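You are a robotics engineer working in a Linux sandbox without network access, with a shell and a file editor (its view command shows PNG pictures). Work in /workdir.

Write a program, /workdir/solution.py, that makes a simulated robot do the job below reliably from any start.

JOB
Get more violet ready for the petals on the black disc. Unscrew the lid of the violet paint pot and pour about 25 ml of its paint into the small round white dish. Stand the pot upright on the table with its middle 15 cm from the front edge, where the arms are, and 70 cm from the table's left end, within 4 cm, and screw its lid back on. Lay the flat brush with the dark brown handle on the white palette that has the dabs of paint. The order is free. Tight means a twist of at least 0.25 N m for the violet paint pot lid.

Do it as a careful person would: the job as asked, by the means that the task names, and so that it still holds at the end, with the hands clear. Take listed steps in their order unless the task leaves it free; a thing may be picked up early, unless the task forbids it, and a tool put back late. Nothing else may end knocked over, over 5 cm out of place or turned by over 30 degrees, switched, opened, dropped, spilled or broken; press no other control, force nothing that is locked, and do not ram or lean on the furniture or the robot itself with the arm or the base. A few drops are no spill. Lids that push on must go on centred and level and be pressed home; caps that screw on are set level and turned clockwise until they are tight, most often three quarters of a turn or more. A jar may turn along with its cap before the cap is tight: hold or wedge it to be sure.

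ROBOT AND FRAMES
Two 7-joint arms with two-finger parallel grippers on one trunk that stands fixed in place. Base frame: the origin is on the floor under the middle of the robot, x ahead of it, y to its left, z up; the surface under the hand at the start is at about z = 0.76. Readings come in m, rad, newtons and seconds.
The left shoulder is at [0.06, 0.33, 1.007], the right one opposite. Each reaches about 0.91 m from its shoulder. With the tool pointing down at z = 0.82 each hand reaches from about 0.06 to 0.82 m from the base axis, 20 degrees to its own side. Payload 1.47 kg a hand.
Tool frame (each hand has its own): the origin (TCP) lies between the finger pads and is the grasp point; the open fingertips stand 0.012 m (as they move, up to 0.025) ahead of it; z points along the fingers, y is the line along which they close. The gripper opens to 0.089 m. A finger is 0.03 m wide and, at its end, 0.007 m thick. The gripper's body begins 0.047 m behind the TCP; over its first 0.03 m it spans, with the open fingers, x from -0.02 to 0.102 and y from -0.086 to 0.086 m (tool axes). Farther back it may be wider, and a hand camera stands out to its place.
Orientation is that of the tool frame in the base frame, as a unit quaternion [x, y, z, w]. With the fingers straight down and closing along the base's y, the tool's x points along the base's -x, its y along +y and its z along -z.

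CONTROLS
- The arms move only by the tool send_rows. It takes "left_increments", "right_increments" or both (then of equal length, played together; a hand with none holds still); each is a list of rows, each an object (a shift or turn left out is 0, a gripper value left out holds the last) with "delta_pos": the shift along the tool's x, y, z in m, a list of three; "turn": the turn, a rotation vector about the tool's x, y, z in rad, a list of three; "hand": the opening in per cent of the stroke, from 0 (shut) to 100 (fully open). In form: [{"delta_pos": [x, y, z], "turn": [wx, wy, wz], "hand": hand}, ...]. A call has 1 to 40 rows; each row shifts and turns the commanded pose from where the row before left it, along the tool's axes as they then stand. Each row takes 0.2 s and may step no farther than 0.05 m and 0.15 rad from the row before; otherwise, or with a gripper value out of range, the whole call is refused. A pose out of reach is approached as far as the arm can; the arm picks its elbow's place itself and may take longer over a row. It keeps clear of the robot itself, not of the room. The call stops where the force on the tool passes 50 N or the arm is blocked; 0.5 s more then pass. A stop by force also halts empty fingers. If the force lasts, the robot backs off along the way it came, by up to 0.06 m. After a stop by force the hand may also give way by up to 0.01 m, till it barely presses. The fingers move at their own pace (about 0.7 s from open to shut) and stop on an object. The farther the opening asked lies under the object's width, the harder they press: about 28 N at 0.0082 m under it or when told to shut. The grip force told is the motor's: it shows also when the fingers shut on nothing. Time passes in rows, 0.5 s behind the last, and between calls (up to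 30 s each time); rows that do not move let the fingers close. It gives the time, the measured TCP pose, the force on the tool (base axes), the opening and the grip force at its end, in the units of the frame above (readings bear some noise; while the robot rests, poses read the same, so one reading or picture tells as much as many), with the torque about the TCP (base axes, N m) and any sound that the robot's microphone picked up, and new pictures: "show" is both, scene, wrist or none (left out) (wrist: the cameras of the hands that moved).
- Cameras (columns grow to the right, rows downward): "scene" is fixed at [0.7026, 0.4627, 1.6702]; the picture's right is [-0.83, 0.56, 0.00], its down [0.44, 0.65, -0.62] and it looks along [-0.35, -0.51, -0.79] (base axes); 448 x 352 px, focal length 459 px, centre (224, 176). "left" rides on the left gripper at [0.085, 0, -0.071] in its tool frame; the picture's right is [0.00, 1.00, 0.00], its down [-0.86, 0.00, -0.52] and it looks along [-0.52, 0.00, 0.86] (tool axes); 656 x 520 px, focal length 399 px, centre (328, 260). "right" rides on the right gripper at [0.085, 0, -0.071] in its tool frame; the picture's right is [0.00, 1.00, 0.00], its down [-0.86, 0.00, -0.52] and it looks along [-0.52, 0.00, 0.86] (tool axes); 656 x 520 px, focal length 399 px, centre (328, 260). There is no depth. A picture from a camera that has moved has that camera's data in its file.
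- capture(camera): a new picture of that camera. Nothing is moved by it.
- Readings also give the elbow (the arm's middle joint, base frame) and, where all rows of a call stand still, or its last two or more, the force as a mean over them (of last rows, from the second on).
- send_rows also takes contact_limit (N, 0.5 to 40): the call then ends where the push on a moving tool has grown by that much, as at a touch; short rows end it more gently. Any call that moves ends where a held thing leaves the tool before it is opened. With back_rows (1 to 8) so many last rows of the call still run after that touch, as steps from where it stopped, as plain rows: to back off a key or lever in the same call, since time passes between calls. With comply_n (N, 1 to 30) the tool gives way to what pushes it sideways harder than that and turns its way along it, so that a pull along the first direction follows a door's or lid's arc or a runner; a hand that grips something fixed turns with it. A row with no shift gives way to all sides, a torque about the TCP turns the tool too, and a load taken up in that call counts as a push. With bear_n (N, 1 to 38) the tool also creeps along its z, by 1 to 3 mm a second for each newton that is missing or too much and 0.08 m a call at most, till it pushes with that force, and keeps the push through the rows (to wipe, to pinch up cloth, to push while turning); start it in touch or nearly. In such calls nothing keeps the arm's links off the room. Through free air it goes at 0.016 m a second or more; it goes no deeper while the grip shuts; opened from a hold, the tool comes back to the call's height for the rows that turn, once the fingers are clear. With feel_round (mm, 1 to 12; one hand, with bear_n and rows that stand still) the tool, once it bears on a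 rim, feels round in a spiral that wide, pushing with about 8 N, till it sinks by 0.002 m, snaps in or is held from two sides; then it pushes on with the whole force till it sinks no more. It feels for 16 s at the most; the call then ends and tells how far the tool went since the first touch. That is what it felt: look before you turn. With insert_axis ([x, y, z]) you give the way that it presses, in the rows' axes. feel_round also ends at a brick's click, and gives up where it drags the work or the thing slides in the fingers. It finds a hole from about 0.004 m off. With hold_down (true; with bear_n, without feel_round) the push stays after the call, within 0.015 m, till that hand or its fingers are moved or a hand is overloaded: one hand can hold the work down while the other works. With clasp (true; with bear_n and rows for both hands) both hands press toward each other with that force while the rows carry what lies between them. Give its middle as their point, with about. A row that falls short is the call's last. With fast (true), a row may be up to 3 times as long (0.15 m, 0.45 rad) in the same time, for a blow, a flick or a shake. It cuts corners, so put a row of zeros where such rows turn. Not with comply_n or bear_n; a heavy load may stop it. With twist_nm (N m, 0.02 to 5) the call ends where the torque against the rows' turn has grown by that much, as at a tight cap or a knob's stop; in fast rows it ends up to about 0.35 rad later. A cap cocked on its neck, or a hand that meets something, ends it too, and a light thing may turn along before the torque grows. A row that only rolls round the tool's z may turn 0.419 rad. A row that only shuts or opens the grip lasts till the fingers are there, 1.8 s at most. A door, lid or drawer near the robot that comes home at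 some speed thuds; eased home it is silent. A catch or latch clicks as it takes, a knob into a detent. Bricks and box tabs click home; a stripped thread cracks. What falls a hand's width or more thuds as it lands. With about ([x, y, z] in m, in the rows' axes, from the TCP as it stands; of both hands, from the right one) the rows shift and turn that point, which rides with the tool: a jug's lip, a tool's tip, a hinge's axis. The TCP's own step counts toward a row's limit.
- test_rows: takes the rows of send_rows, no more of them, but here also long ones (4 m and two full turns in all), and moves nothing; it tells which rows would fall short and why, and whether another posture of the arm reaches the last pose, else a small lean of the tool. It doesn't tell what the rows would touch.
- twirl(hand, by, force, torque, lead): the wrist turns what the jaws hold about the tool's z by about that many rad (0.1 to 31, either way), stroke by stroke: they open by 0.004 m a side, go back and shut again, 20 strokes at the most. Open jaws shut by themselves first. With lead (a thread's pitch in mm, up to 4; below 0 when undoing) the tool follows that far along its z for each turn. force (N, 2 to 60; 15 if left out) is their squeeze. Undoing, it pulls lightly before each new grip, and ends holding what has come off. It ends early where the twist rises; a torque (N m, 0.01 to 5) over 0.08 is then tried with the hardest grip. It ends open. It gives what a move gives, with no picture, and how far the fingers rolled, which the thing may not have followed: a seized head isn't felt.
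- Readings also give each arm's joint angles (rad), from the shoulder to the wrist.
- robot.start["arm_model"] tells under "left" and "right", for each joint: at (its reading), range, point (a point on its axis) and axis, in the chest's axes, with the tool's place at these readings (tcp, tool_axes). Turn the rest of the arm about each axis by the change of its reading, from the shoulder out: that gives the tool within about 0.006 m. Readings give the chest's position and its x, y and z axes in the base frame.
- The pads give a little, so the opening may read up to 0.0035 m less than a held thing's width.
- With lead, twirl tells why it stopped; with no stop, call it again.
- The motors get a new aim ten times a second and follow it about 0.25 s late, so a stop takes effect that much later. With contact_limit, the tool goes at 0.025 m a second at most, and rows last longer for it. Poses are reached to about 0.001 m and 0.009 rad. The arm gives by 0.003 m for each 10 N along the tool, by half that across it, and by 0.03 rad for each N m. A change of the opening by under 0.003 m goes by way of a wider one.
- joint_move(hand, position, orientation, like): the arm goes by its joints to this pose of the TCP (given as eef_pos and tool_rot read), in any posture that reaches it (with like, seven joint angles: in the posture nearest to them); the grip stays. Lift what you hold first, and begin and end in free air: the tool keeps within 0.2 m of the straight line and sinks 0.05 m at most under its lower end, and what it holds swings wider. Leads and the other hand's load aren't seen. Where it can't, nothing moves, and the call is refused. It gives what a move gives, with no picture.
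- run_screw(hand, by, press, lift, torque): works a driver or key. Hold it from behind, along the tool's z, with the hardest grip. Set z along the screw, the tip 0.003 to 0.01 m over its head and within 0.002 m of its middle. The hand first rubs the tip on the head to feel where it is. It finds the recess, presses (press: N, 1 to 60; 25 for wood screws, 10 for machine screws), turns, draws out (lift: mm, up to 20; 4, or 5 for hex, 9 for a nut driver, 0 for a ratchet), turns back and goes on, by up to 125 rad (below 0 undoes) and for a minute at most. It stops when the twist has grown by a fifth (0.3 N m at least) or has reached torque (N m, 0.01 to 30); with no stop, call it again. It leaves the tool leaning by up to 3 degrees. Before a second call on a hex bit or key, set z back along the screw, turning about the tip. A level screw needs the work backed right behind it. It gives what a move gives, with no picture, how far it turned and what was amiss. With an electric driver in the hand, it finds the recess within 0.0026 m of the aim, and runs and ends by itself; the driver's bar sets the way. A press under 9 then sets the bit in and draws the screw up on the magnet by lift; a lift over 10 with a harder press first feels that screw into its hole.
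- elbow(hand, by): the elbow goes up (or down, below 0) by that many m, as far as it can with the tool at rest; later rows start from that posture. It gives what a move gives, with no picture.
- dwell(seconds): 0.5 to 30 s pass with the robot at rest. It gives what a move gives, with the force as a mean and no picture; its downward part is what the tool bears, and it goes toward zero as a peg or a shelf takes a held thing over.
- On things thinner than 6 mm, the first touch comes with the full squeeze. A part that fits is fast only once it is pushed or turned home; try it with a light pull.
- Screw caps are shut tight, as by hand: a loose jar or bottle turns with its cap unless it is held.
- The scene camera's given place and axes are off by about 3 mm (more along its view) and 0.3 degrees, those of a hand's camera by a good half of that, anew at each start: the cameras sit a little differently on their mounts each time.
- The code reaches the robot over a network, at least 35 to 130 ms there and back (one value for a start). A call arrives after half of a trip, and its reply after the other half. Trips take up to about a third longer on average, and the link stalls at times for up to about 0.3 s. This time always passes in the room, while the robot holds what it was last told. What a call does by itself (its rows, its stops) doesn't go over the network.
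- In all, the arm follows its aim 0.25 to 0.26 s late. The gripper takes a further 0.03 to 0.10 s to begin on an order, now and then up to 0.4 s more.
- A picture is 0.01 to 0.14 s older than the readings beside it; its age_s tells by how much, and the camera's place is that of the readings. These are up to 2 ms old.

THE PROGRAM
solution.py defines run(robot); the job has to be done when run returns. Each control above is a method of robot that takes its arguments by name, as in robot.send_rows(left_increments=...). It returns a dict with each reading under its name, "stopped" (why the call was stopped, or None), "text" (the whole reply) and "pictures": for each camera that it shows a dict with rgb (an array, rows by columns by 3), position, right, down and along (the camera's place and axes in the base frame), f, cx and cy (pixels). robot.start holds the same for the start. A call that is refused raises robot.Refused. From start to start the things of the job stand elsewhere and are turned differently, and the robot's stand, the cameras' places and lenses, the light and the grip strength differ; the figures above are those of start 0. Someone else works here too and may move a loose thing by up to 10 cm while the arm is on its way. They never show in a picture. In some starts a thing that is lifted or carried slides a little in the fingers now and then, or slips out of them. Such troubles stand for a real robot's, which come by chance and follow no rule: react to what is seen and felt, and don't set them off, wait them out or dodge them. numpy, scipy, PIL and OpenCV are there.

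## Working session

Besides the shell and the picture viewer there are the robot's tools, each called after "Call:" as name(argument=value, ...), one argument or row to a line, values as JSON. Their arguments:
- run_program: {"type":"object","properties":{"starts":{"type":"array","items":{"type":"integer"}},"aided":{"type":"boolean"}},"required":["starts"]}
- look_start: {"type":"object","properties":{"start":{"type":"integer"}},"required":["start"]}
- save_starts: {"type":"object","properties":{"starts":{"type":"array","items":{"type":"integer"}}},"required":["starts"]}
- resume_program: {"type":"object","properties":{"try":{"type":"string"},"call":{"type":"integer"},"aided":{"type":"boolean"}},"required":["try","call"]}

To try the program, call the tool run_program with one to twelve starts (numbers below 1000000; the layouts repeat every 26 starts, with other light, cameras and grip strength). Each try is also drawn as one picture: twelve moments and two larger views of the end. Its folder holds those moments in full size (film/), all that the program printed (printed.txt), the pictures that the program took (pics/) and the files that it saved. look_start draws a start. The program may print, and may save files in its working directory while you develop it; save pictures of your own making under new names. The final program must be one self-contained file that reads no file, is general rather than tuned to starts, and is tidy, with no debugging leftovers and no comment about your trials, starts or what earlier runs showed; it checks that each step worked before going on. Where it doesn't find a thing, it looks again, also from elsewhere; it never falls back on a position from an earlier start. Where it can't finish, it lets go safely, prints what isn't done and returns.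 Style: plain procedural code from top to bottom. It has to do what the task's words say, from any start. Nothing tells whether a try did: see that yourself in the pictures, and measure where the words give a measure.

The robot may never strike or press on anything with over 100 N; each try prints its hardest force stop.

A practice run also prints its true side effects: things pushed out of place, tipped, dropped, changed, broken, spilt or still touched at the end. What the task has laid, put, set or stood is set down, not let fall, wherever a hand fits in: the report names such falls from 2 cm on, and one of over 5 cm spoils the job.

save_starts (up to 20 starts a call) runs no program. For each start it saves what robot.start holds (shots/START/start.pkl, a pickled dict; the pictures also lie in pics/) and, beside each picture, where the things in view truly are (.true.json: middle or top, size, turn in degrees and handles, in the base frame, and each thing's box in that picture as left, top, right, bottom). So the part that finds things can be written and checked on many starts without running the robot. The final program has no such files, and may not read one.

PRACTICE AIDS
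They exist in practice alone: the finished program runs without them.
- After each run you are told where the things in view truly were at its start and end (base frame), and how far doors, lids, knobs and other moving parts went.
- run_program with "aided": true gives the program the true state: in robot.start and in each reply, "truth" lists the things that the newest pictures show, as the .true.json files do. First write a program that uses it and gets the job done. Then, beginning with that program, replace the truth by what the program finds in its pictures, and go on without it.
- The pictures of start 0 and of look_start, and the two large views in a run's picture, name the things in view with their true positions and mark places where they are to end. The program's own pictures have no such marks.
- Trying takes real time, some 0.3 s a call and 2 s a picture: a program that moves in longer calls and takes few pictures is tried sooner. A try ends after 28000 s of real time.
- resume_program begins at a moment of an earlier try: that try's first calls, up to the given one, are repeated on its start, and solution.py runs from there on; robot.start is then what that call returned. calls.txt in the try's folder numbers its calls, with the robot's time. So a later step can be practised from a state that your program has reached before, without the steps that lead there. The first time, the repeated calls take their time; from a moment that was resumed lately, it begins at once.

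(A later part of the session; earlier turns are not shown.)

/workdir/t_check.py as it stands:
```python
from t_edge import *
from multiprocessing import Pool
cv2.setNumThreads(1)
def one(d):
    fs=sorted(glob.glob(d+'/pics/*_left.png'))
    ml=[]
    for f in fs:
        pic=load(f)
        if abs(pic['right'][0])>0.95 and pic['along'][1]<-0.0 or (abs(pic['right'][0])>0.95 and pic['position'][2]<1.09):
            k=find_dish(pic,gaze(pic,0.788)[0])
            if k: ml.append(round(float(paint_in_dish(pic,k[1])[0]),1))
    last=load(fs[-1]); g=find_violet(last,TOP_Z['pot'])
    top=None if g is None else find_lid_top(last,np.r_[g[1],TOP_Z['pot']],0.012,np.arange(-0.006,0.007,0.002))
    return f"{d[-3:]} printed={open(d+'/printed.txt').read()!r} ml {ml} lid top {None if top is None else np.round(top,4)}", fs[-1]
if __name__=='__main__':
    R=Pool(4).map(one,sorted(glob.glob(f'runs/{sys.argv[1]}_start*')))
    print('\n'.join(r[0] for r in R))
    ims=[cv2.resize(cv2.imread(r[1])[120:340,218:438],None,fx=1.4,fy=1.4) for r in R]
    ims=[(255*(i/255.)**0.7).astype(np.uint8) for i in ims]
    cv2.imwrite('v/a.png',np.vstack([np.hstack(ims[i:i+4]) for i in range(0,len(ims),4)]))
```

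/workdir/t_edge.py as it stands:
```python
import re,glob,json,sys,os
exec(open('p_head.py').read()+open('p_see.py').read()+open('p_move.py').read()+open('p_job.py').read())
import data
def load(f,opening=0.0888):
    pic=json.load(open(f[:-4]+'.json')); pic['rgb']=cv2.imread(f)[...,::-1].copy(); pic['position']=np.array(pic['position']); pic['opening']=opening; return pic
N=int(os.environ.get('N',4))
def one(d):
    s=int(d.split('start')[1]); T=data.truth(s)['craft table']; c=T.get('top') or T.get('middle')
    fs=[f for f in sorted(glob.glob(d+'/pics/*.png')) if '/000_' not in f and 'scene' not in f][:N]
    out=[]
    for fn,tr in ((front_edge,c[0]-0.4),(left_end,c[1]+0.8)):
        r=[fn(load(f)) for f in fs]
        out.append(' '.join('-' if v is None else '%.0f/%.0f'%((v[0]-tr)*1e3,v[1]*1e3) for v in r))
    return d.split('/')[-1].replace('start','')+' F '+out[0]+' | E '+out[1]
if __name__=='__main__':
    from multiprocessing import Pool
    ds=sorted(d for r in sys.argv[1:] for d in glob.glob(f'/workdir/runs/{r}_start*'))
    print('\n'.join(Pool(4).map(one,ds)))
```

Call:
run_program(
  starts=[152,164,165,166,167,168,169,170,171,172,173,174],
)

```text
start 152: the program ran to its end; ended at 321 s after 114 calls; force stops 0; side effects: none; picture: runs/045_start152/film.png
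truly, at the start (base frame, m): violet paint pot middle [0.42, 0.15, 0.795], turned -90.0 degrees; mixing dish middle [0.349, -0.076, 0.774], turned 31.0 degrees; craft table top [0.588, -0.05, 0.76], turned -90.0 degrees; brown flat brush middle [0.69, -0.092, 0.765], turned 121.0 degrees; paint palette middle [0.594, -0.247, 0.765], turned -89.0 degrees; violet paint pot lid middle [0.42, 0.15, 0.827], turned -90.0 degrees; turntable plate middle [0.6, 0.28, 0.801], turned to -0.0 degrees (shut 0.0, open 360.0); painting turntable middle [0.6, 0.28, 0.776], turned -90.0 degrees; half-painted disc middle [0.646, -0.069, 0.761], turned 12.0 degrees; brown flat brush bristles middle [0.645, -0.018, 0.766], turned to 0.2 degrees (shut 0.0, open 65.0); yellow wide brush middle [0.56, 0.409, 0.765], turned 3.0 degrees; paint rag middle [0.537, -0.466, 0.761], its own corners [[0.456, -0.399, 0.761], [0.475, -0.546, 0.763], [0.617, -0.532, 0.767], [0.604, -0.386, 0.762]], 100% lying open; rinse jar middle [0.67, -0.415, 0.805], turned -90.0 degrees
truly, at the end (base frame, m): violet paint pot middle [0.342, 0.05, 0.795], turned -100.0 degrees; mixing dish middle [0.349, -0.076, 0.774], turned 31.0 degrees; craft table top [0.588, -0.05, 0.76], turned -90.0 degrees; brown flat brush middle [0.59, -0.266, 0.766], turned 2.0 degrees; paint palette middle [0.594, -0.247, 0.765], turned -89.0 degrees; rinse jar middle [0.67, -0.415, 0.805], turned -90.0 degrees; brown flat brush bristles middle [0.676, -0.263, 0.767], turned to 0.2 degrees (shut 0.0, open 65.0); paint rag middle [0.537, -0.466, 0.761], its own corners [[0.456, -0.399, 0.761], [0.475, -0.546, 0.763], [0.617, -0.532, 0.767], [0.604, -0.386, 0.762]], 100% lying open; half-painted disc middle [0.646, -0.07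, 0.761], turned 12.0 degrees; yellow wide brush middle [0.56, 0.409, 0.765], turned 3.0 degrees; old silver disc middle [0.54, 0.53, 0.761], turned -78.0 degrees; turntable plate middle [0.6, 0.28, 0.801], turned to -0.0 degrees (shut 0.0, open 360.0); blue round brush middle [0.805, -0.169, 0.764], turned -87.0 degrees; blue paint pot lid middle [0.891, -0.19, 0.827], turned -100.0 degrees; brush pot middle [0.83, -0.47, 0.807], turned -90.0 degrees; black paint pot lid middle [0.915, -0.265, 0.827], turned -93.0 degrees
truly, parts that move: turntable plate turns from 0 (shut) to 360 (open) degrees: -0 at the start, -0 to -0 on the way, -0 at the end; brown flat brush bristles turns from 0 (shut) to 65 (open) degrees: 0.2 at the start, 0.2 to 0.2 on the way, 0.2 at the end; blue round brush bristles turns from 0 (shut) to 65 (open) degrees: 0.3 at the start, 0.3 to 0.3 on the way, 0.3 at the end; yellow wide brush bristles turns from 0 (shut) to 65 (open) degrees: 0.3 at the start, 0.3 to 0.3 on the way, 0.3 at the end

start 164: the program ran to its end; ended at 323 s after 114 calls; force stops 0; side effects: none; picture: runs/045_start164/film.png
truly, at the start (base frame, m): violet paint pot middle [0.42, 0.15, 0.795], turned -90.0 degrees; mixing dish middle [0.39, -0.123, 0.774], turned 76.0 degrees; craft table top [0.588, -0.05, 0.76], turned -90.0 degrees; brown flat brush middle [0.69, -0.092, 0.765], turned 121.0 degrees; paint palette middle [0.594, -0.247, 0.765], turned -89.0 degrees; violet paint pot lid middle [0.42, 0.15, 0.827], turned -90.0 degrees; half-painted disc middle [0.646, -0.069, 0.761], turned 12.0 degrees; turntable plate middle [0.6, 0.28, 0.801], turned to -0.0 degrees (shut 0.0, open 360.0); brown flat brush bristles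 middle [0.645, -0.018, 0.766], turned to 0.2 degrees (shut 0.0, open 65.0); paint rag middle [0.537, -0.466, 0.761], its own corners [[0.456, -0.399, 0.761], [0.475, -0.546, 0.763], [0.617, -0.532, 0.767], [0.604, -0.386, 0.762]], 100% lying open; rinse jar middle [0.67, -0.415, 0.805], turned -90.0 degrees; painting turntable middle [0.6, 0.28, 0.776], turned -90.0 degrees
truly, at the end (base frame, m): violet paint pot middle [0.344, 0.05, 0.795], turned -105.0 degrees; mixing dish middle [0.39, -0.123, 0.774], turned 76.0 degrees; craft table top [0.588, -0.05, 0.76], turned -90.0 degrees; brown flat brush middle [0.591, -0.266, 0.766], turned 0.0 degrees; paint palette middle [0.594, -0.247, 0.765], turned -89.0 degrees; brown flat brush bristles middle [0.677, -0.266, 0.767], turned to 0.2 degrees (shut 0.0, open 65.0); rinse jar middle [0.67, -0.415, 0.805], turned -90.0 degrees; paint rag middle [0.537, -0.466, 0.761], its own corners [[0.456, -0.399, 0.761], [0.475, -0.546, 0.763], [0.617, -0.532, 0.767], [0.604, -0.386, 0.762]], 100% lying open; half-painted disc middle [0.647, -0.068, 0.761], turned 12.0 degrees; turntable plate middle [0.6, 0.28, 0.801], turned to -0.0 degrees (shut 0.0, open 360.0); blue round brush middle [0.805, -0.169, 0.764], turned -87.0 degrees; blue paint pot lid middle [0.891, -0.19, 0.827], turned -100.0 degrees; brush pot middle [0.83, -0.47, 0.807], turned -90.0 degrees
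truly, parts that move: turntable plate turns from 0 (shut) to 360 (open) degrees: -0 at the start, -0 to -0 on the way, -0 at the end; brown flat brush bristles turns from 0 (shut) to 65 (open) degrees: 0.2 at the start, 0.2 to 0.2 on the way, 0.2 at the end; blue round brush bristles turns from 0 (shut) to 65 (open) degrees: 0.3 at the start, 0.3 to 0.3 on the way, 0.3 at the end; yellow wide brush bristles turns from 0 (shut) to 65 (open) degrees: 0.3 at the start, 0.3 to 0.3 on the way, 0.3 at the end

start 165: the program ran to its end; ended at 324 s after 114 calls; force stops 0; side effects: none; picture: runs/045_start165/film.png
truly, at the start (base frame, m): violet paint pot middle [0.42, 0.25, 0.795], turned -90.0 degrees; mixing dish middle [0.253, -0.045, 0.774], turned 123.0 degrees; craft table top [0.588, 0.05, 0.76], turned -90.0 degrees; brown flat brush middle [0.69, 0.008, 0.765], turned 121.0 degrees; paint palette middle [0.594, -0.147, 0.765], turned -89.0 degrees; violet paint pot lid middle [0.42, 0.25, 0.827], turned -90.0 degrees; turntable plate middle [0.6, 0.38, 0.801], turned to -0.0 degrees (shut 0.0, open 360.0); painting turntable middle [0.6, 0.38, 0.776], turned -90.0 degrees; half-painted disc middle [0.646, 0.031, 0.761], turned 12.0 degrees; brown flat brush bristles middle [0.645, 0.082, 0.766], turned to 0.2 degrees (shut 0.0, open 65.0); yellow wide brush middle [0.56, 0.509, 0.765], turned 3.0 degrees
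truly, at the end (base frame, m): violet paint pot middle [0.34, 0.146, 0.795], turned -82.0 degrees; mixing dish middle [0.253, -0.045, 0.774], turned 123.0 degrees; craft table top [0.588, 0.05, 0.76], turned -90.0 degrees; brown flat brush middle [0.592, -0.161, 0.766], turned 0.0 degrees; paint palette middle [0.594, -0.146, 0.765], turned -89.0 degrees; rinse jar middle [0.67, -0.315, 0.805], turned -90.0 degrees; brown flat brush bristles middle [0.678, -0.161, 0.767], turned to 0.2 degrees (shut 0.0, open 65.0); paint rag middle [0.537, -0.366, 0.761], its own corners [[0.456, -0.299, 0.761], [0.475, -0.446, 0.763], [0.617, -0.432, 0.767], [0.604, -0.286, 0.762]], 100% lying open; violet paint pot lid middle [0.34, 0.146, 0.827], turned -50.0 degrees; turntable plate middle [0.6, 0.38, 0.801], turned to -0.0 degrees (shut 0.0, open 360.0); half-painted disc middle [0.649, 0.032, 0.761], turned 12.0 degrees; yellow wide brush middle [0.56, 0.509, 0.765], turned 3.0 degrees; blue round brush bristles middle [0.809, -0.154, 0.764], turned to 0.3 degrees (shut 0.0, open 65.0); painting turntable middle [0.6, 0.38, 0.776], turned -90.0 degrees; blue round brush middle [0.805, -0.069, 0.764], turned -87.0 degrees; blue paint pot lid middle [0.891, -0.09, 0.827], turned -100.0 degrees
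truly, parts that move: turntable plate turns from 0 (shut) to 360 (open) degrees: -0 at the start, -0 to -0 on the way, -0 at the end; brown flat brush bristles turns from 0 (shut) to 65 (open) degrees: 0.2 at the start, 0.2 to 0.2 on the way, 0.2 at the end; yellow wide brush bristles turns from 0 (shut) to 65 (open) degrees: 0.3 at the start, 0.3 to 0.3 on the way, 0.3 at the end; blue round brush bristles turns from 0 (shut) to 65 (open) degrees: 0.3 at the start, 0.3 to 0.3 on the way, 0.3 at the end

start 166: the program ran to its end; ended at 314 s after 114 calls; force stops 0; side effects: none; picture: runs/045_start166/film.png
truly, at the start (base frame, m): violet paint pot middle [0.47, 0.15, 0.795], turned -90.0 degrees; mixing dish middle [0.418, -0.219, 0.774], turned -70.0 degrees; craft table top [0.638, -0.05, 0.76], turned -90.0 degrees; brown flat brush middle [0.74, -0.092, 0.765], turned 121.0 degrees; paint palette middle [0.644, -0.247, 0.765], turned -89.0 degrees; violet paint pot lid middle [0.47, 0.15, 0.827], turned -90.0 degrees; turntable plate middle [0.65, 0.28, 0.801], turned to -0.0 degrees (shut 0.0, open 360.0); painting turntable middle [0.65, 0.28, 0.776], turned -90.0 degrees; yellow wide brush middle [0.61, 0.409, 0.765], turned 3.0 degrees; brown flat brush bristles middle [0.695, -0.018, 0.766], turned to 0.2 degrees (shut 0.0, open 65.0); half-painted disc middle [0.696, -0.069, 0.761], turned 12.0 degrees; bouquet disc middle [0.74, 0.085, 0.761], turned -90.0 degrees; paint rag middle [0.587, -0.466, 0.761], its own corners [[0.506, -0.399, 0.761], [0.525, -0.546, 0.763], [0.667, -0.532, 0.767], [0.654, -0.386, 0.762]], 100% lying open
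truly, at the end (base frame, m): violet paint pot middle [0.388, 0.052, 0.795], turned -88.0 degrees; mixing dish middle [0.418, -0.219, 0.774], turned -70.0 degrees; craft table top [0.638, -0.05, 0.76], turned -90.0 degrees; brown flat brush middle [0.636, -0.269, 0.766], turned 0.0 degrees; paint palette middle [0.644, -0.247, 0.765], turned -89.0 degrees; brown flat brush bristles middle [0.722, -0.269, 0.767], turned to 0.2 degrees (shut 0.0, open 65.0); rinse jar middle [0.72, -0.415, 0.805], turned -90.0 degrees; paint rag middle [0.587, -0.466, 0.761], its own corners [[0.506, -0.399, 0.761], [0.525, -0.546, 0.763], [0.667, -0.532, 0.767], [0.654, -0.386, 0.762]], 100% lying open; half-painted disc middle [0.698, -0.068, 0.761], turned 12.0 degrees; blue round brush middle [0.855, -0.169, 0.764], turned -87.0 degrees; yellow wide brush middle [0.61, 0.409, 0.765], turned 3.0 degrees; old silver disc middle [0.59, 0.53, 0.761], turned -78.0 degrees; blue paint pot lid middle [0.941, -0.19, 0.827], turned -100.0 degrees; black paint pot lid middle [0.965, -0.265, 0.827], turned -93.0 degrees; brush pot middle [0.88, -0.47, 0.807], turned -90.0 degrees
truly, parts that move: turntable plate turns from 0 (shut) to 360 (open) degrees: -0 at the start, -0 to -0 on the way, -0 at the end; brown flat brush bristles turns from 0 (shut) to 65 (open) degrees: 0.2 at the start, 0.2 to 0.2 on the way, 0.2 at the end; lamp head turns from -20 (shut) to 50 (open) degrees: 14 at the start, 14 to 14 on the way, 14 at the end; blue round brush bristles turns from 0 (shut) to 65 (open) degrees: 0.3 at the start, 0.3 to 0.3 on the way, 0.3 at the end; yellow wide brush bristles turns from 0 (shut) to 65 (open) degrees: 0.3 at the start, 0.3 to 0.3 on the way, 0.3 at the end

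start 167: the program ran to its end; ended at 319 s after 114 calls; force stops 0; side effects: none; picture: runs/045_start167/film.png
truly, at the start (base frame, m): violet paint pot middle [0.42, 0.2, 0.795], turned -90.0 degrees; mixing dish middle [0.348, -0.247, 0.774], turned 99.0 degrees; craft table top [0.588, 0.0, 0.76], turned -90.0 degrees; brown flat brush middle [0.69, -0.042, 0.765], turned 121.0 degrees; paint palette middle [0.594, -0.197, 0.765], turned -89.0 degrees; violet paint pot lid middle [0.42, 0.2, 0.827], turned -90.0 degrees; turntable plate middle [0.6, 0.33, 0.801], turned to -0.0 degrees (shut 0.0, open 360.0); half-painted disc middle [0.646, -0.019, 0.761], turned 12.0 degrees; painting turntable middle [0.6, 0.33, 0.776], turned -90.0 degrees; brown flat brush bristles middle [0.645, 0.032, 0.766], turned to 0.2 degrees (shut 0.0, open 65.0); paint rag middle [0.537, -0.416, 0.761], its own corners [[0.456, -0.349, 0.761], [0.475, -0.496, 0.763], [0.617, -0.482, 0.767], [0.604, -0.336, 0.762]], 100% lying open; rinse jar middle [0.67, -0.365, 0.805], turned -90.0 degrees; bouquet disc middle [0.69, 0.135, 0.761], turned -90.0 degrees; yellow wide brush middle [0.56, 0.459, 0.765], turned 3.0 degrees; blue round brush middle [0.805, -0.119, 0.764], turned -87.0 degrees
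truly, at the end (base frame, m): violet paint pot middle [0.338, 0.096, 0.795], turned -100.0 degrees; mixing dish middle [0.348, -0.247, 0.774], turned 99.0 degrees; craft table top [0.588, 0.0, 0.76], turned -90.0 degrees; brown flat brush middle [0.59, -0.214, 0.766], turned 0.0 degrees; paint palette middle [0.594, -0.197, 0.765], turned -89.0 degrees; rinse jar middle [0.67, -0.365, 0.805], turned -90.0 degrees; brown flat brush bristles middle [0.677, -0.214, 0.767], turned to 0.2 degrees (shut 0.0, open 65.0); paint rag middle [0.537, -0.416, 0.761], its own corners [[0.456, -0.349, 0.761], [0.475, -0.496, 0.763], [0.617, -0.482, 0.767], [0.604, -0.336, 0.762]], 100% lying open; half-painted disc middle [0.645, -0.019, 0.761], turned 12.0 degrees; yellow wide brush middle [0.56, 0.459, 0.765], turned 3.0 degrees; turntable plate middle [0.6, 0.33, 0.801], turned to -0.0 degrees (shut 0.0, open 360.0); blue round brush bristles middle [0.809, -0.204, 0.764], turned to 0.3 degrees (shut 0.0, open 65.0); blue round brush middle [0.805, -0.119, 0.764], turned -87.0 degrees; violet paint pot lid middle [0.338, 0.096, 0.827], turned -51.0 degrees; old silver disc middle [0.54, 0.58, 0.761], turned -78.0 degrees; blue paint pot lid middle [0.891, -0.14, 0.827], turned -100.0 degrees
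truly, parts that move: turntable plate turns from 0 (shut) to 360 (open) degrees: -0 at the start, -0 to -0 on the way, -0 at the end; brown flat brush bristles turns from 0 (shut) to 65 (open) degrees: 0.2 at the start, 0.2 to 0.2 on the way, 0.2 at the end; lamp head turns from -20 (shut) to 50 (open) degrees: 14 at the start, 14 to 14 on the way, 14 at the end; blue round brush bristles turns from 0 (shut) to 65 (open) degrees: 0.3 at the start, 0.3 to 0.3 on the way, 0.3 at the end; yellow wide brush bristles turns from 0 (shut) to 65 (open) degrees: 0.3 at the start, 0.3 to 0.3 on the way, 0.3 at the end

start 168: the program ran to its end; ended at 322 s after 114 calls; force stops 0; side effects: none; picture: runs/045_start168/film.png
truly, at the start (base frame, m): violet paint pot middle [0.42, 0.15, 0.795], turned -90.0 degrees; mixing dish middle [0.565, 0.106, 0.774], turned -36.0 degrees; craft table top [0.588, -0.05, 0.76], turned -90.0 degrees; brown flat brush middle [0.69, -0.092, 0.765], turned 121.0 degrees; paint palette middle [0.594, -0.247, 0.765], turned -89.0 degrees; violet paint pot lid middle [0.42, 0.15, 0.827], turned -90.0 degrees; turntable plate middle [0.6, 0.28, 0.801], turned to -0.0 degrees (shut 0.0, open 360.0); painting turntable middle [0.6, 0.28, 0.776], turned -90.0 degrees; yellow wide brush middle [0.56, 0.409, 0.765], turned 3.0 degrees; bouquet disc middle [0.69, 0.085, 0.761], turned -90.0 degrees; brown flat brush bristles middle [0.645, -0.018, 0.766], turned to 0.2 degrees (shut 0.0, open 65.0); half-painted disc middle [0.646, -0.069, 0.761], turned 12.0 degrees; yellow wide brush bristles middle [0.653, 0.414, 0.766], turned to 0.3 degrees (shut 0.0, open 65.0)
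truly, at the end (base frame, m): violet paint pot middle [0.342, 0.05, 0.795], turned -100.0 degrees; mixing dish middle [0.565, 0.106, 0.774], turned -36.0 degrees; craft table top [0.588, -0.05, 0.76], turned -90.0 degrees; brown flat brush middle [0.594, -0.273, 0.766], turned 0.0 degrees; paint palette middle [0.594, -0.247, 0.765], turned -89.0 degrees; rinse jar middle [0.67, -0.415, 0.805], turned -90.0 degrees; brown flat brush bristles middle [0.68, -0.273, 0.767], turned to 0.2 degrees (shut 0.0, open 65.0); paint rag middle [0.537, -0.466, 0.761], its own corners [[0.456, -0.399, 0.761], [0.475, -0.546, 0.763], [0.617, -0.532, 0.767], [0.604, -0.386, 0.762]], 100% lying open; half-painted disc middle [0.647, -0.069, 0.761], turned 12.0 degrees; turntable plate middle [0.6, 0.28, 0.801], turned to -0.0 degrees (shut 0.0, open 360.0); blue round brush middle [0.805, -0.169, 0.764], turned -87.0 degrees; brush pot middle [0.83, -0.47, 0.807], turned -90.0 degrees
truly, parts that move: turntable plate turns from 0 (shut) to 360 (open) degrees: -0 at the start, -0 to -0 on the way, -0 at the end; brown flat brush bristles turns from 0 (shut) to 65 (open) degrees: 0.2 at the start, 0.2 to 0.2 on the way, 0.2 at the end; yellow wide brush bristles turns from 0 (shut) to 65 (open) degrees: 0.3 at the start, 0.3 to 0.3 on the way, 0.3 at the end; blue round brush bristles turns from 0 (shut) to 65 (open) degrees: 0.3 at the start, 0.3 to 0.3 on the way, 0.3 at the end; red liner brush bristles turns from 0 (shut) to 65 (open) degrees: 0.8 at the start, 0.8 to 0.8 on the way, 0.8 at the end

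start 169: the program ran to its end; ended at 360 s after 120 calls; force stops 0; side effects: none; picture: runs/045_start169/film.png
truly, at the start (base frame, m): violet paint pot middle [0.42, 0.2, 0.795], turned -90.0 degrees; mixing dish middle [0.276, -0.164, 0.774], turned -120.0 degrees; craft table top [0.588, 0.0, 0.76], turned -90.0 degrees; brown flat brush middle [0.69, -0.042, 0.765], turned 121.0 degrees; paint palette middle [0.594, -0.197, 0.765], turned -89.0 degrees; violet paint pot lid middle [0.42, 0.2, 0.827], turned -90.0 degrees; turntable plate middle [0.6, 0.33, 0.801], turned to -0.0 degrees (shut 0.0, open 360.0); painting turntable middle [0.6, 0.33, 0.776], turned -90.0 degrees
truly, at the end (base frame, m): violet paint pot middle [0.341, 0.099, 0.795], turned -100.0 degrees; mixing dish middle [0.276, -0.164, 0.774], turned -120.0 degrees; craft table top [0.588, 0.0, 0.76], turned -90.0 degrees; brown flat brush middle [0.588, -0.215, 0.766], turned 2.0 degrees; paint palette middle [0.594, -0.197, 0.765], turned -89.0 degrees; rinse jar middle [0.67, -0.365, 0.805], turned -90.0 degrees; brown flat brush bristles middle [0.674, -0.211, 0.767], turned to 0.2 degrees (shut 0.0, open 65.0); paint rag middle [0.537, -0.416, 0.761], its own corners [[0.456, -0.349, 0.761], [0.475, -0.496, 0.763], [0.617, -0.482, 0.767], [0.604, -0.336, 0.762]], 100% lying open; half-painted disc middle [0.646, -0.018, 0.761], turned 12.0 degrees; blue round brush bristles middle [0.809, -0.204, 0.764], turned to 0.3 degrees (shut 0.0, open 65.0); violet paint pot lid middle [0.341, 0.099, 0.827], turned -47.0 degrees; blue round brush middle [0.805, -0.119, 0.764], turned -87.0 degrees; brush pot middle [0.83, -0.42, 0.807], turned -90.0 degrees
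truly, parts that move: turntable plate turns from 0 (shut) to 360 (open) degrees: -0 at the start, -0 to -0 on the way, -0 at the end; brown flat brush bristles turns from 0 (shut) to 65 (open) degrees: 0.2 at the start, 0.2 to 0.2 on the way, 0.2 at the end; blue round brush bristles turns from 0 (shut) to 65 (open) degrees: 0.3 at the start, 0.3 to 0.3 on the way, 0.3 at the end

start 170: the program ran to its end; ended at 322 s after 114 calls; force stops 0; side effects: none; picture: runs/045_start170/film.png
truly, at the start (base frame, m): violet paint pot middle [0.47, 0.15, 0.795], turned -90.0 degrees; mixing dish middle [0.439, -0.145, 0.774], turned 133.0 degrees; craft table top [0.638, -0.05, 0.76], turned -90.0 degrees; brown flat brush middle [0.74, -0.092, 0.765], turned 121.0 degrees; paint palette middle [0.644, -0.247, 0.765], turned -89.0 degrees; violet paint pot lid middle [0.47, 0.15, 0.827], turned -90.0 degrees; turntable plate middle [0.65, 0.28, 0.801], turned to -0.0 degrees (shut 0.0, open 360.0); painting turntable middle [0.65, 0.28, 0.776], turned -90.0 degrees; half-painted disc middle [0.696, -0.069, 0.761], turned 12.0 degrees; brown flat brush bristles middle [0.695, -0.018, 0.766], turned to 0.2 degrees (shut 0.0, open 65.0); yellow wide brush middle [0.61, 0.409, 0.765], turned 3.0 degrees; paint rag middle [0.587, -0.466, 0.761], its own corners [[0.506, -0.399, 0.761], [0.525, -0.546, 0.763], [0.667, -0.532, 0.767], [0.654, -0.386, 0.762]], 100% lying open; bouquet disc middle [0.74, 0.085, 0.761], turned -90.0 degrees
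truly, at the end (base frame, m): violet paint pot middle [0.387, 0.053, 0.795], turned -96.0 degrees; mixing dish middle [0.439, -0.145, 0.774], turned 133.0 degrees; craft table top [0.638, -0.05, 0.76], turned -90.0 degrees; brown flat brush middle [0.643, -0.267, 0.766], turned 0.0 degrees; paint palette middle [0.644, -0.247, 0.765], turned -89.0 degrees; rinse jar middle [0.72, -0.415, 0.805], turned -90.0 degrees; brown flat brush bristles middle [0.729, -0.267, 0.767], turned to 0.2 degrees (shut 0.0, open 65.0); paint rag middle [0.587, -0.466, 0.761], its own corners [[0.506, -0.399, 0.761], [0.525, -0.546, 0.763], [0.667, -0.532, 0.767], [0.654, -0.386, 0.762]], 100% lying open; half-painted disc middle [0.698, -0.068, 0.761], turned 12.0 degrees; blue round brush middle [0.855, -0.169, 0.764], turned -87.0 degrees; brush pot middle [0.88, -0.47, 0.807], turned -90.0 degrees
truly, parts that move: turntable plate turns from 0 (shut) to 360 (open) degrees: -0 at the start, -0 to -0 on the way, -0 at the end; brown flat brush bristles turns from 0 (shut) to 65 (open) degrees: 0.2 at the start, 0.2 to 0.2 on the way, 0.2 at the end; blue round brush bristles turns from 0 (shut) to 65 (open) degrees: 0.3 at the start, 0.3 to 0.3 on the way, 0.3 at the end; yellow wide brush bristles turns from 0 (shut) to 65 (open) degrees: 0.3 at the start, 0.3 to 0.3 on the way, 0.3 at the end

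start 171: the program ran to its end; ended at 319 s after 114 calls; force stops 0; side effects: none; picture: runs/045_start171/film.png
truly, at the start (base frame, m): violet paint pot middle [0.42, 0.15, 0.795], turned -90.0 degrees; mixing dish middle [0.299, -0.076, 0.774], turned 105.0 degrees; craft table top [0.588, -0.05, 0.76], turned -90.0 degrees; brown flat brush middle [0.69, -0.092, 0.765], turned 121.0 degrees; paint palette middle [0.594, -0.247, 0.765], turned -89.0 degrees; violet paint pot lid middle [0.42, 0.15, 0.827], turned -90.0 degrees; turntable plate middle [0.6, 0.28, 0.801], turned to -0.0 degrees (shut 0.0, open 360.0); painting turntable middle [0.6, 0.28, 0.776], turned -90.0 degrees; half-painted disc middle [0.646, -0.069, 0.761], turned 12.0 degrees; brown flat brush bristles middle [0.645, -0.018, 0.766], turned to 0.2 degrees (shut 0.0, open 65.0); yellow wide brush middle [0.56, 0.409, 0.765], turned 3.0 degrees; paint rag middle [0.537, -0.466, 0.761], its own corners [[0.456, -0.399, 0.761], [0.475, -0.546, 0.763], [0.617, -0.532, 0.767], [0.604, -0.386, 0.762]], 100% lying open; bouquet disc middle [0.69, 0.085, 0.761], turned -90.0 degrees; rinse jar middle [0.67, -0.415, 0.805], turned -90.0 degrees
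truly, at the end (base frame, m): violet paint pot middle [0.34, 0.048, 0.795], turned -103.0 degrees; mixing dish middle [0.299, -0.076, 0.774], turned 105.0 degrees; craft table top [0.588, -0.05, 0.76], turned -90.0 degrees; brown flat brush middle [0.589, -0.267, 0.766], turned 0.0 degrees; paint palette middle [0.594, -0.247, 0.765], turned -89.0 degrees; brown flat brush bristles middle [0.675, -0.267, 0.767], turned to 0.2 degrees (shut 0.0, open 65.0); rinse jar middle [0.67, -0.415, 0.805], turned -90.0 degrees; paint rag middle [0.537, -0.466, 0.761], its own corners [[0.456, -0.399, 0.761], [0.475, -0.546, 0.763], [0.617, -0.532, 0.767], [0.604, -0.386, 0.762]], 100% lying open; half-painted disc middle [0.648, -0.068, 0.761], turned 12.0 degrees; turntable plate middle [0.6, 0.28, 0.801], turned to -0.0 degrees (shut 0.0, open 360.0); blue round brush middle [0.805, -0.169, 0.764], turned -87.0 degrees; brush pot middle [0.83, -0.47, 0.807], turned -90.0 degrees
truly, parts that move: turntable plate turns from 0 (shut) to 360 (open) degrees: -0 at the start, -0 to -0 on the way, -0 at the end; brown flat brush bristles turns from 0 (shut) to 65 (open) degrees: 0.2 at the start, 0.2 to 0.2 on the way, 0.2 at the end; lamp head turns from -20 (shut) to 50 (open) degrees: 14 at the start, 14 to 14 on the way, 14 at the end; blue round brush bristles turns from 0 (shut) to 65 (open) degrees: 0.3 at the start, 0.3 to 0.3 on the way, 0.3 at the end; yellow wide brush bristles turns from 0 (shut) to 65 (open) degrees: 0.3 at the start, 0.3 to 0.3 on the way, 0.3 at the end

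start 172: the program ran to its end; ended at 360 s after 120 calls; force stops 0; side effects: none; picture: runs/045_start172/film.png
truly, at the start (base frame, m): violet paint pot middle [0.42, 0.15, 0.795], turned -90.0 degrees; mixing dish middle [0.364, -0.279, 0.774], turned -177.0 degrees; craft table top [0.588, -0.05, 0.76], turned -90.0 degrees; brown flat brush middle [0.69, -0.092, 0.765], turned 121.0 degrees; paint palette middle [0.594, -0.247, 0.765], turned -89.0 degrees; violet paint pot lid middle [0.42, 0.15, 0.827], turned -90.0 degrees; turntable plate middle [0.6, 0.28, 0.801], turned to -0.0 degrees (shut 0.0, open 360.0); painting turntable middle [0.6, 0.28, 0.776], turned -90.0 degrees
truly, at the end (base frame, m): violet paint pot middle [0.333, 0.051, 0.795], turned -86.0 degrees; mixing dish middle [0.364, -0.279, 0.774], turned -177.0 degrees; craft table top [0.588, -0.05, 0.76], turned -90.0 degrees; brown flat brush middle [0.591, -0.263, 0.766], turned 2.0 degrees; paint palette middle [0.594, -0.247, 0.765], turned -89.0 degrees; rinse jar middle [0.67, -0.415, 0.805], turned -90.0 degrees; brown flat brush bristles middle [0.677, -0.259, 0.767], turned to 0.2 degrees (shut 0.0, open 65.0); paint rag middle [0.537, -0.466, 0.761], its own corners [[0.456, -0.399, 0.761], [0.475, -0.546, 0.763], [0.617, -0.531, 0.767], [0.604, -0.386, 0.762]], 100% lying open; half-painted disc middle [0.648, -0.068, 0.761], turned 12.0 degrees; turntable plate middle [0.6, 0.28, 0.801], turned to -0.0 degrees (shut 0.0, open 360.0); blue round brush middle [0.805, -0.168, 0.764], turned -87.0 degrees; blue paint pot lid middle [0.891, -0.19, 0.827], turned -100.0 degrees; brush pot middle [0.83, -0.47, 0.807], turned -90.0 degrees; black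 paint pot lid middle [0.915, -0.265, 0.827], turned -93.0 degrees
truly, parts that move: turntable plate turns from 0 (shut) to 360 (open) degrees: -0 at the start, -0 to -0 on the way, -0 at the end; brown flat brush bristles turns from 0 (shut) to 65 (open) degrees: 0.2 at the start, 0.2 to 0.2 on the way, 0.2 at the end; lamp head turns from -20 (shut) to 50 (open) degrees: 14 at the start, 14 to 14 on the way, 14 at the end; blue round brush bristles turns from 0 (shut) to 65 (open) degrees: 0.3 at the start, 0.3 to 0.3 on the way, 0.3 at the end; yellow wide brush bristles turns from 0 (shut) to 65 (open) degrees: 0.3 at the start, 0.3 to 0.3 on the way, 0.3 at the end

start 173: the program ran to its end; ended at 320 s after 114 calls; force stops 0; side effects: none; picture: runs/045_start173/film.png
truly, at the start (base frame, m): violet paint pot middle [0.42, 0.2, 0.795], turned -90.0 degrees; mixing dish middle [0.456, 0.025, 0.774], turned 92.0 degrees; craft table top [0.588, 0.0, 0.76], turned -90.0 degrees; brown flat brush middle [0.69, -0.042, 0.765], turned 121.0 degrees; paint palette middle [0.594, -0.197, 0.765], turned -89.0 degrees; violet paint pot lid middle [0.42, 0.2, 0.827], turned -90.0 degrees; turntable plate middle [0.6, 0.33, 0.801], turned to -0.0 degrees (shut 0.0, open 360.0); painting turntable middle [0.6, 0.33, 0.776], turned -90.0 degrees; yellow wide brush middle [0.56, 0.459, 0.765], turned 3.0 degrees; bouquet disc middle [0.69, 0.135, 0.761], turned -90.0 degrees; brown flat brush bristles middle [0.645, 0.032, 0.766], turned to 0.2 degrees (shut 0.0, open 65.0); half-painted disc middle [0.646, -0.019, 0.761], turned 12.0 degrees
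truly, at the end (base frame, m): violet paint pot middle [0.336, 0.099, 0.795], turned -102.0 degrees; mixing dish middle [0.456, 0.025, 0.774], turned 92.0 degrees; craft table top [0.588, 0.0, 0.76], turned -90.0 degrees; brown flat brush middle [0.593, -0.222, 0.766], turned 0.0 degrees; paint palette middle [0.594, -0.197, 0.765], turned -89.0 degrees; rinse jar middle [0.67, -0.365, 0.805], turned -90.0 degrees; brown flat brush bristles middle [0.679, -0.222, 0.767], turned to 0.2 degrees (shut 0.0, open 65.0); paint rag middle [0.537, -0.416, 0.761], its own corners [[0.456, -0.349, 0.761], [0.475, -0.496, 0.763], [0.617, -0.481, 0.767], [0.604, -0.336, 0.762]], 100% lying open; half-painted disc middle [0.648, -0.019, 0.761], turned 12.0 degrees; yellow wide brush middle [0.56, 0.459, 0.765], turned 3.0 degrees; turntable plate middle [0.6, 0.33, 0.801], turned to -0.0 degrees (shut 0.0, open 360.0); blue round brush bristles middle [0.809, -0.204, 0.764], turned to 0.3 degrees (shut 0.0, open 65.0); violet paint pot lid middle [0.336, 0.099, 0.827], turned -54.0 degrees; old silver disc middle [0.54, 0.58, 0.761], turned -78.0 degrees; blue round brush middle [0.805, -0.118, 0.764], turned -87.0 degrees; painting turntable middle [0.6, 0.33, 0.776], turned -90.0 degrees
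truly, parts that move: turntable plate turns from 0 (shut) to 360 (open) degrees: -0 at the start, -0 to -0 on the way, -0 at the end; brown flat brush bristles turns from 0 (shut) to 65 (open) degrees: 0.2 at the start, 0.2 to 0.2 on the way, 0.2 at the end; lamp head turns from -20 (shut) to 50 (open) degrees: 14 at the start, 14 to 14 on the way, 14 at the end; blue round brush bristles turns from 0 (shut) to 65 (open) degrees: 0.3 at the start, 0.3 to 0.3 on the way, 0.3 at the end

start 174: the program ran to its end; ended at 321 s after 114 calls; force stops 0; side effects: none; picture: runs/045_start174/film.png
truly, at the start (base frame, m): violet paint pot middle [0.47, 0.2, 0.795], turned -90.0 degrees; mixing dish middle [0.307, -0.056, 0.774], turned 90.0 degrees; craft table top [0.638, 0.0, 0.76], turned -90.0 degrees; brown flat brush middle [0.74, -0.042, 0.765], turned 121.0 degrees; paint palette middle [0.644, -0.197, 0.765], turned -89.0 degrees; violet paint pot lid middle [0.47, 0.2, 0.827], turned -90.0 degrees; turntable plate middle [0.65, 0.33, 0.801], turned to -0.0 degrees (shut 0.0, open 360.0); painting turntable middle [0.65, 0.33, 0.776], turned -90.0 degrees; yellow wide brush middle [0.61, 0.459, 0.765], turned 3.0 degrees; yellow wide brush bristles middle [0.703, 0.464, 0.766], turned to 0.3 degrees (shut 0.0, open 65.0); old silver disc middle [0.59, 0.58, 0.761], turned -78.0 degrees
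truly, at the end (base frame, m): violet paint pot middle [0.392, 0.097, 0.795], turned -100.0 degrees; mixing dish middle [0.307, -0.056, 0.774], turned 90.0 degrees; craft table top [0.638, 0.0, 0.76], turned -90.0 degrees; brown flat brush middle [0.646, -0.208, 0.766], turned 0.0 degrees; paint palette middle [0.645, -0.197, 0.765], turned -89.0 degrees; rinse jar middle [0.72, -0.365, 0.805], turned -90.0 degrees; brown flat brush bristles middle [0.732, -0.208, 0.767], turned to 0.2 degrees (shut 0.0, open 65.0); paint rag middle [0.587, -0.416, 0.761], its own corners [[0.506, -0.349, 0.761], [0.525, -0.496, 0.763], [0.667, -0.482, 0.767], [0.654, -0.336, 0.762]], 100% lying open; half-painted disc middle [0.698, -0.018, 0.761], turned 12.0 degrees; violet paint pot lid middle [0.392, 0.097, 0.827], turned -63.0 degrees; blue round brush middle [0.855, -0.119, 0.764], turned -87.0 degrees; yellow wide brush middle [0.61, 0.459, 0.765], turned 3.0 degrees; blue paint pot lid middle [0.941, -0.14, 0.827], turned -100.0 degrees; turntable plate middle [0.65, 0.33, 0.801], turned to -0.0 degrees (shut 0.0, open 360.0); brush pot middle [0.88, -0.42, 0.807], turned -90.0 degrees; black paint pot lid middle [0.965, -0.215, 0.827], turned -93.0 degrees
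truly, parts that move: turntable plate turns from 0 (shut) to 360 (open) degrees: -0 at the start, -0 to -0 on the way, -0 at the end; yellow wide brush bristles turns from 0 (shut) to 65 (open) degrees: 0.3 at the start, 0.3 to 0.3 on the way, 0.3 at the end; brown flat brush bristles turns from 0 (shut) to 65 (open) degrees: 0.2 at the start, 0.2 to 0.2 on the way, 0.2 at the end; blue round brush bristles turns from 0 (shut) to 65 (open) degrees: 0.3 at the start, 0.3 to 0.3 on the way, 0.3 at the end
```

```bash
cd /workdir && python3 t_check.py 045 2>&1 | tail -14; md5sum solution.py runs/045_start164/solution.py; sed -n 88,121p runs/045_start169/calls.txt | tr '\n' ';'; echo; sed -n 88,121p runs/045_start172/calls.txt | tr '\n' ';'
```

```text
152 printed='' ml [0.0, 12.9, 19.8, 25.4] lid top [ 0.373  -0.0311  0.8492]
164 printed='' ml [0.0, 13.4, 21.2, 24.1] lid top [0.345  0.0509 0.8332]
165 printed='' ml [0.0, 12.1, 20.7, 25.8] lid top [0.3405 0.1457 0.8327]
166 printed='' ml [0.0, 13.4, 20.4, 25.0] lid top [0.3873 0.0494 0.8349]
167 printed='' ml [0.0, 13.1, 19.2, 24.5] lid top [0.3405 0.0967 0.8329]
168 printed='' ml [0.0, 13.3, 21.4, 25.5] lid top [0.343  0.0485 0.8363]
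169 printed='' ml [0.0, 13.9, 22.5, 23.7] lid top [0.3434 0.101  0.8346]
170 printed='' ml [0.0, 14.8, 21.1, 23.0] lid top [0.3892 0.0527 0.8371]
171 printed='' ml [0.0, 12.4, 20.6, 24.1] lid top [ 0.3411 -0.0375  0.8451]
172 printed='' ml [0.0, 13.6, 21.4, 25.6] lid top [0.3335 0.0511 0.8379]
173 printed='' ml [0.0, 13.5, 21.2, 24.8] lid top [0.3382 0.0992 0.836 ]
174 printed='' ml [0.0, 13.3, 20.8, 24.9] lid top [0.3955 0.0984 0.8354]
631244898a456d15e6bfe91416befd77  solution.py
631244898a456d15e6bfe91416befd77  runs/045_start164/solution.py
88 237.0 s send_rows;89 238.7 s send_rows;90 242.2 s send_rows;91 246.9 s send_rows;92 247.0 s capture;93 255.9 s send_rows;94 259.6 s send_rows;95 262.6 s send_rows;96 266.9 s send_rows;97 267.0 s capture;98 275.3 s send_rows;99 293.2 s send_rows;100 297.0 s send_rows;101 299.2 s send_rows;102 324.9 s twirl;103 326.5 s send_rows;104 327.5 s send_rows;105 330.0 s send_rows;106 330.1 s capture;107 332.1 s send_rows;108 333.8 s send_rows;109 334.9 s send_rows;110 338.4 s send_rows;111 341.4 s send_rows;112 343.7 s send_rows;113 344.7 s send_rows;114 346.2 s send_rows;115 347.4 s send_rows;116 347.4 s capture;117 350.7 s send_rows;118 354.6 s send_rows;119 360.4 s send_rows;120 360.4 s capture;
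88 234.8 s send_rows;89 236.3 s send_rows;90 240.0 s send_rows;91 244.2 s send_rows;92 244.4 s capture;93 253.8 s send_rows;94 257.6 s send_rows;95 260.6 s send_rows;96 265.1 s send_rows;97 265.2 s capture;98 273.5 s send_rows;99 291.8 s send_rows;100 295.6 s send_rows;101 297.8 s send_rows;102 323.6 s twirl;103 325.3 s send_rows;104 326.4 s send_rows;105 329.2 s send_rows;106 329.4 s capture;107 331.3 s send_rows;108 332.9 s send_rows;109 334.1 s send_rows;110 337.4 s send_rows;111 340.5 s send_rows;112 342.9 s send_rows;113 343.9 s send_rows;114 345.5 s send_rows;115 346.8 s send_rows;116 346.9 s capture;117 350.5 s send_rows;118 354.5 s send_rows;119 360.2 s send_rows;120 360.3 s capture;
```

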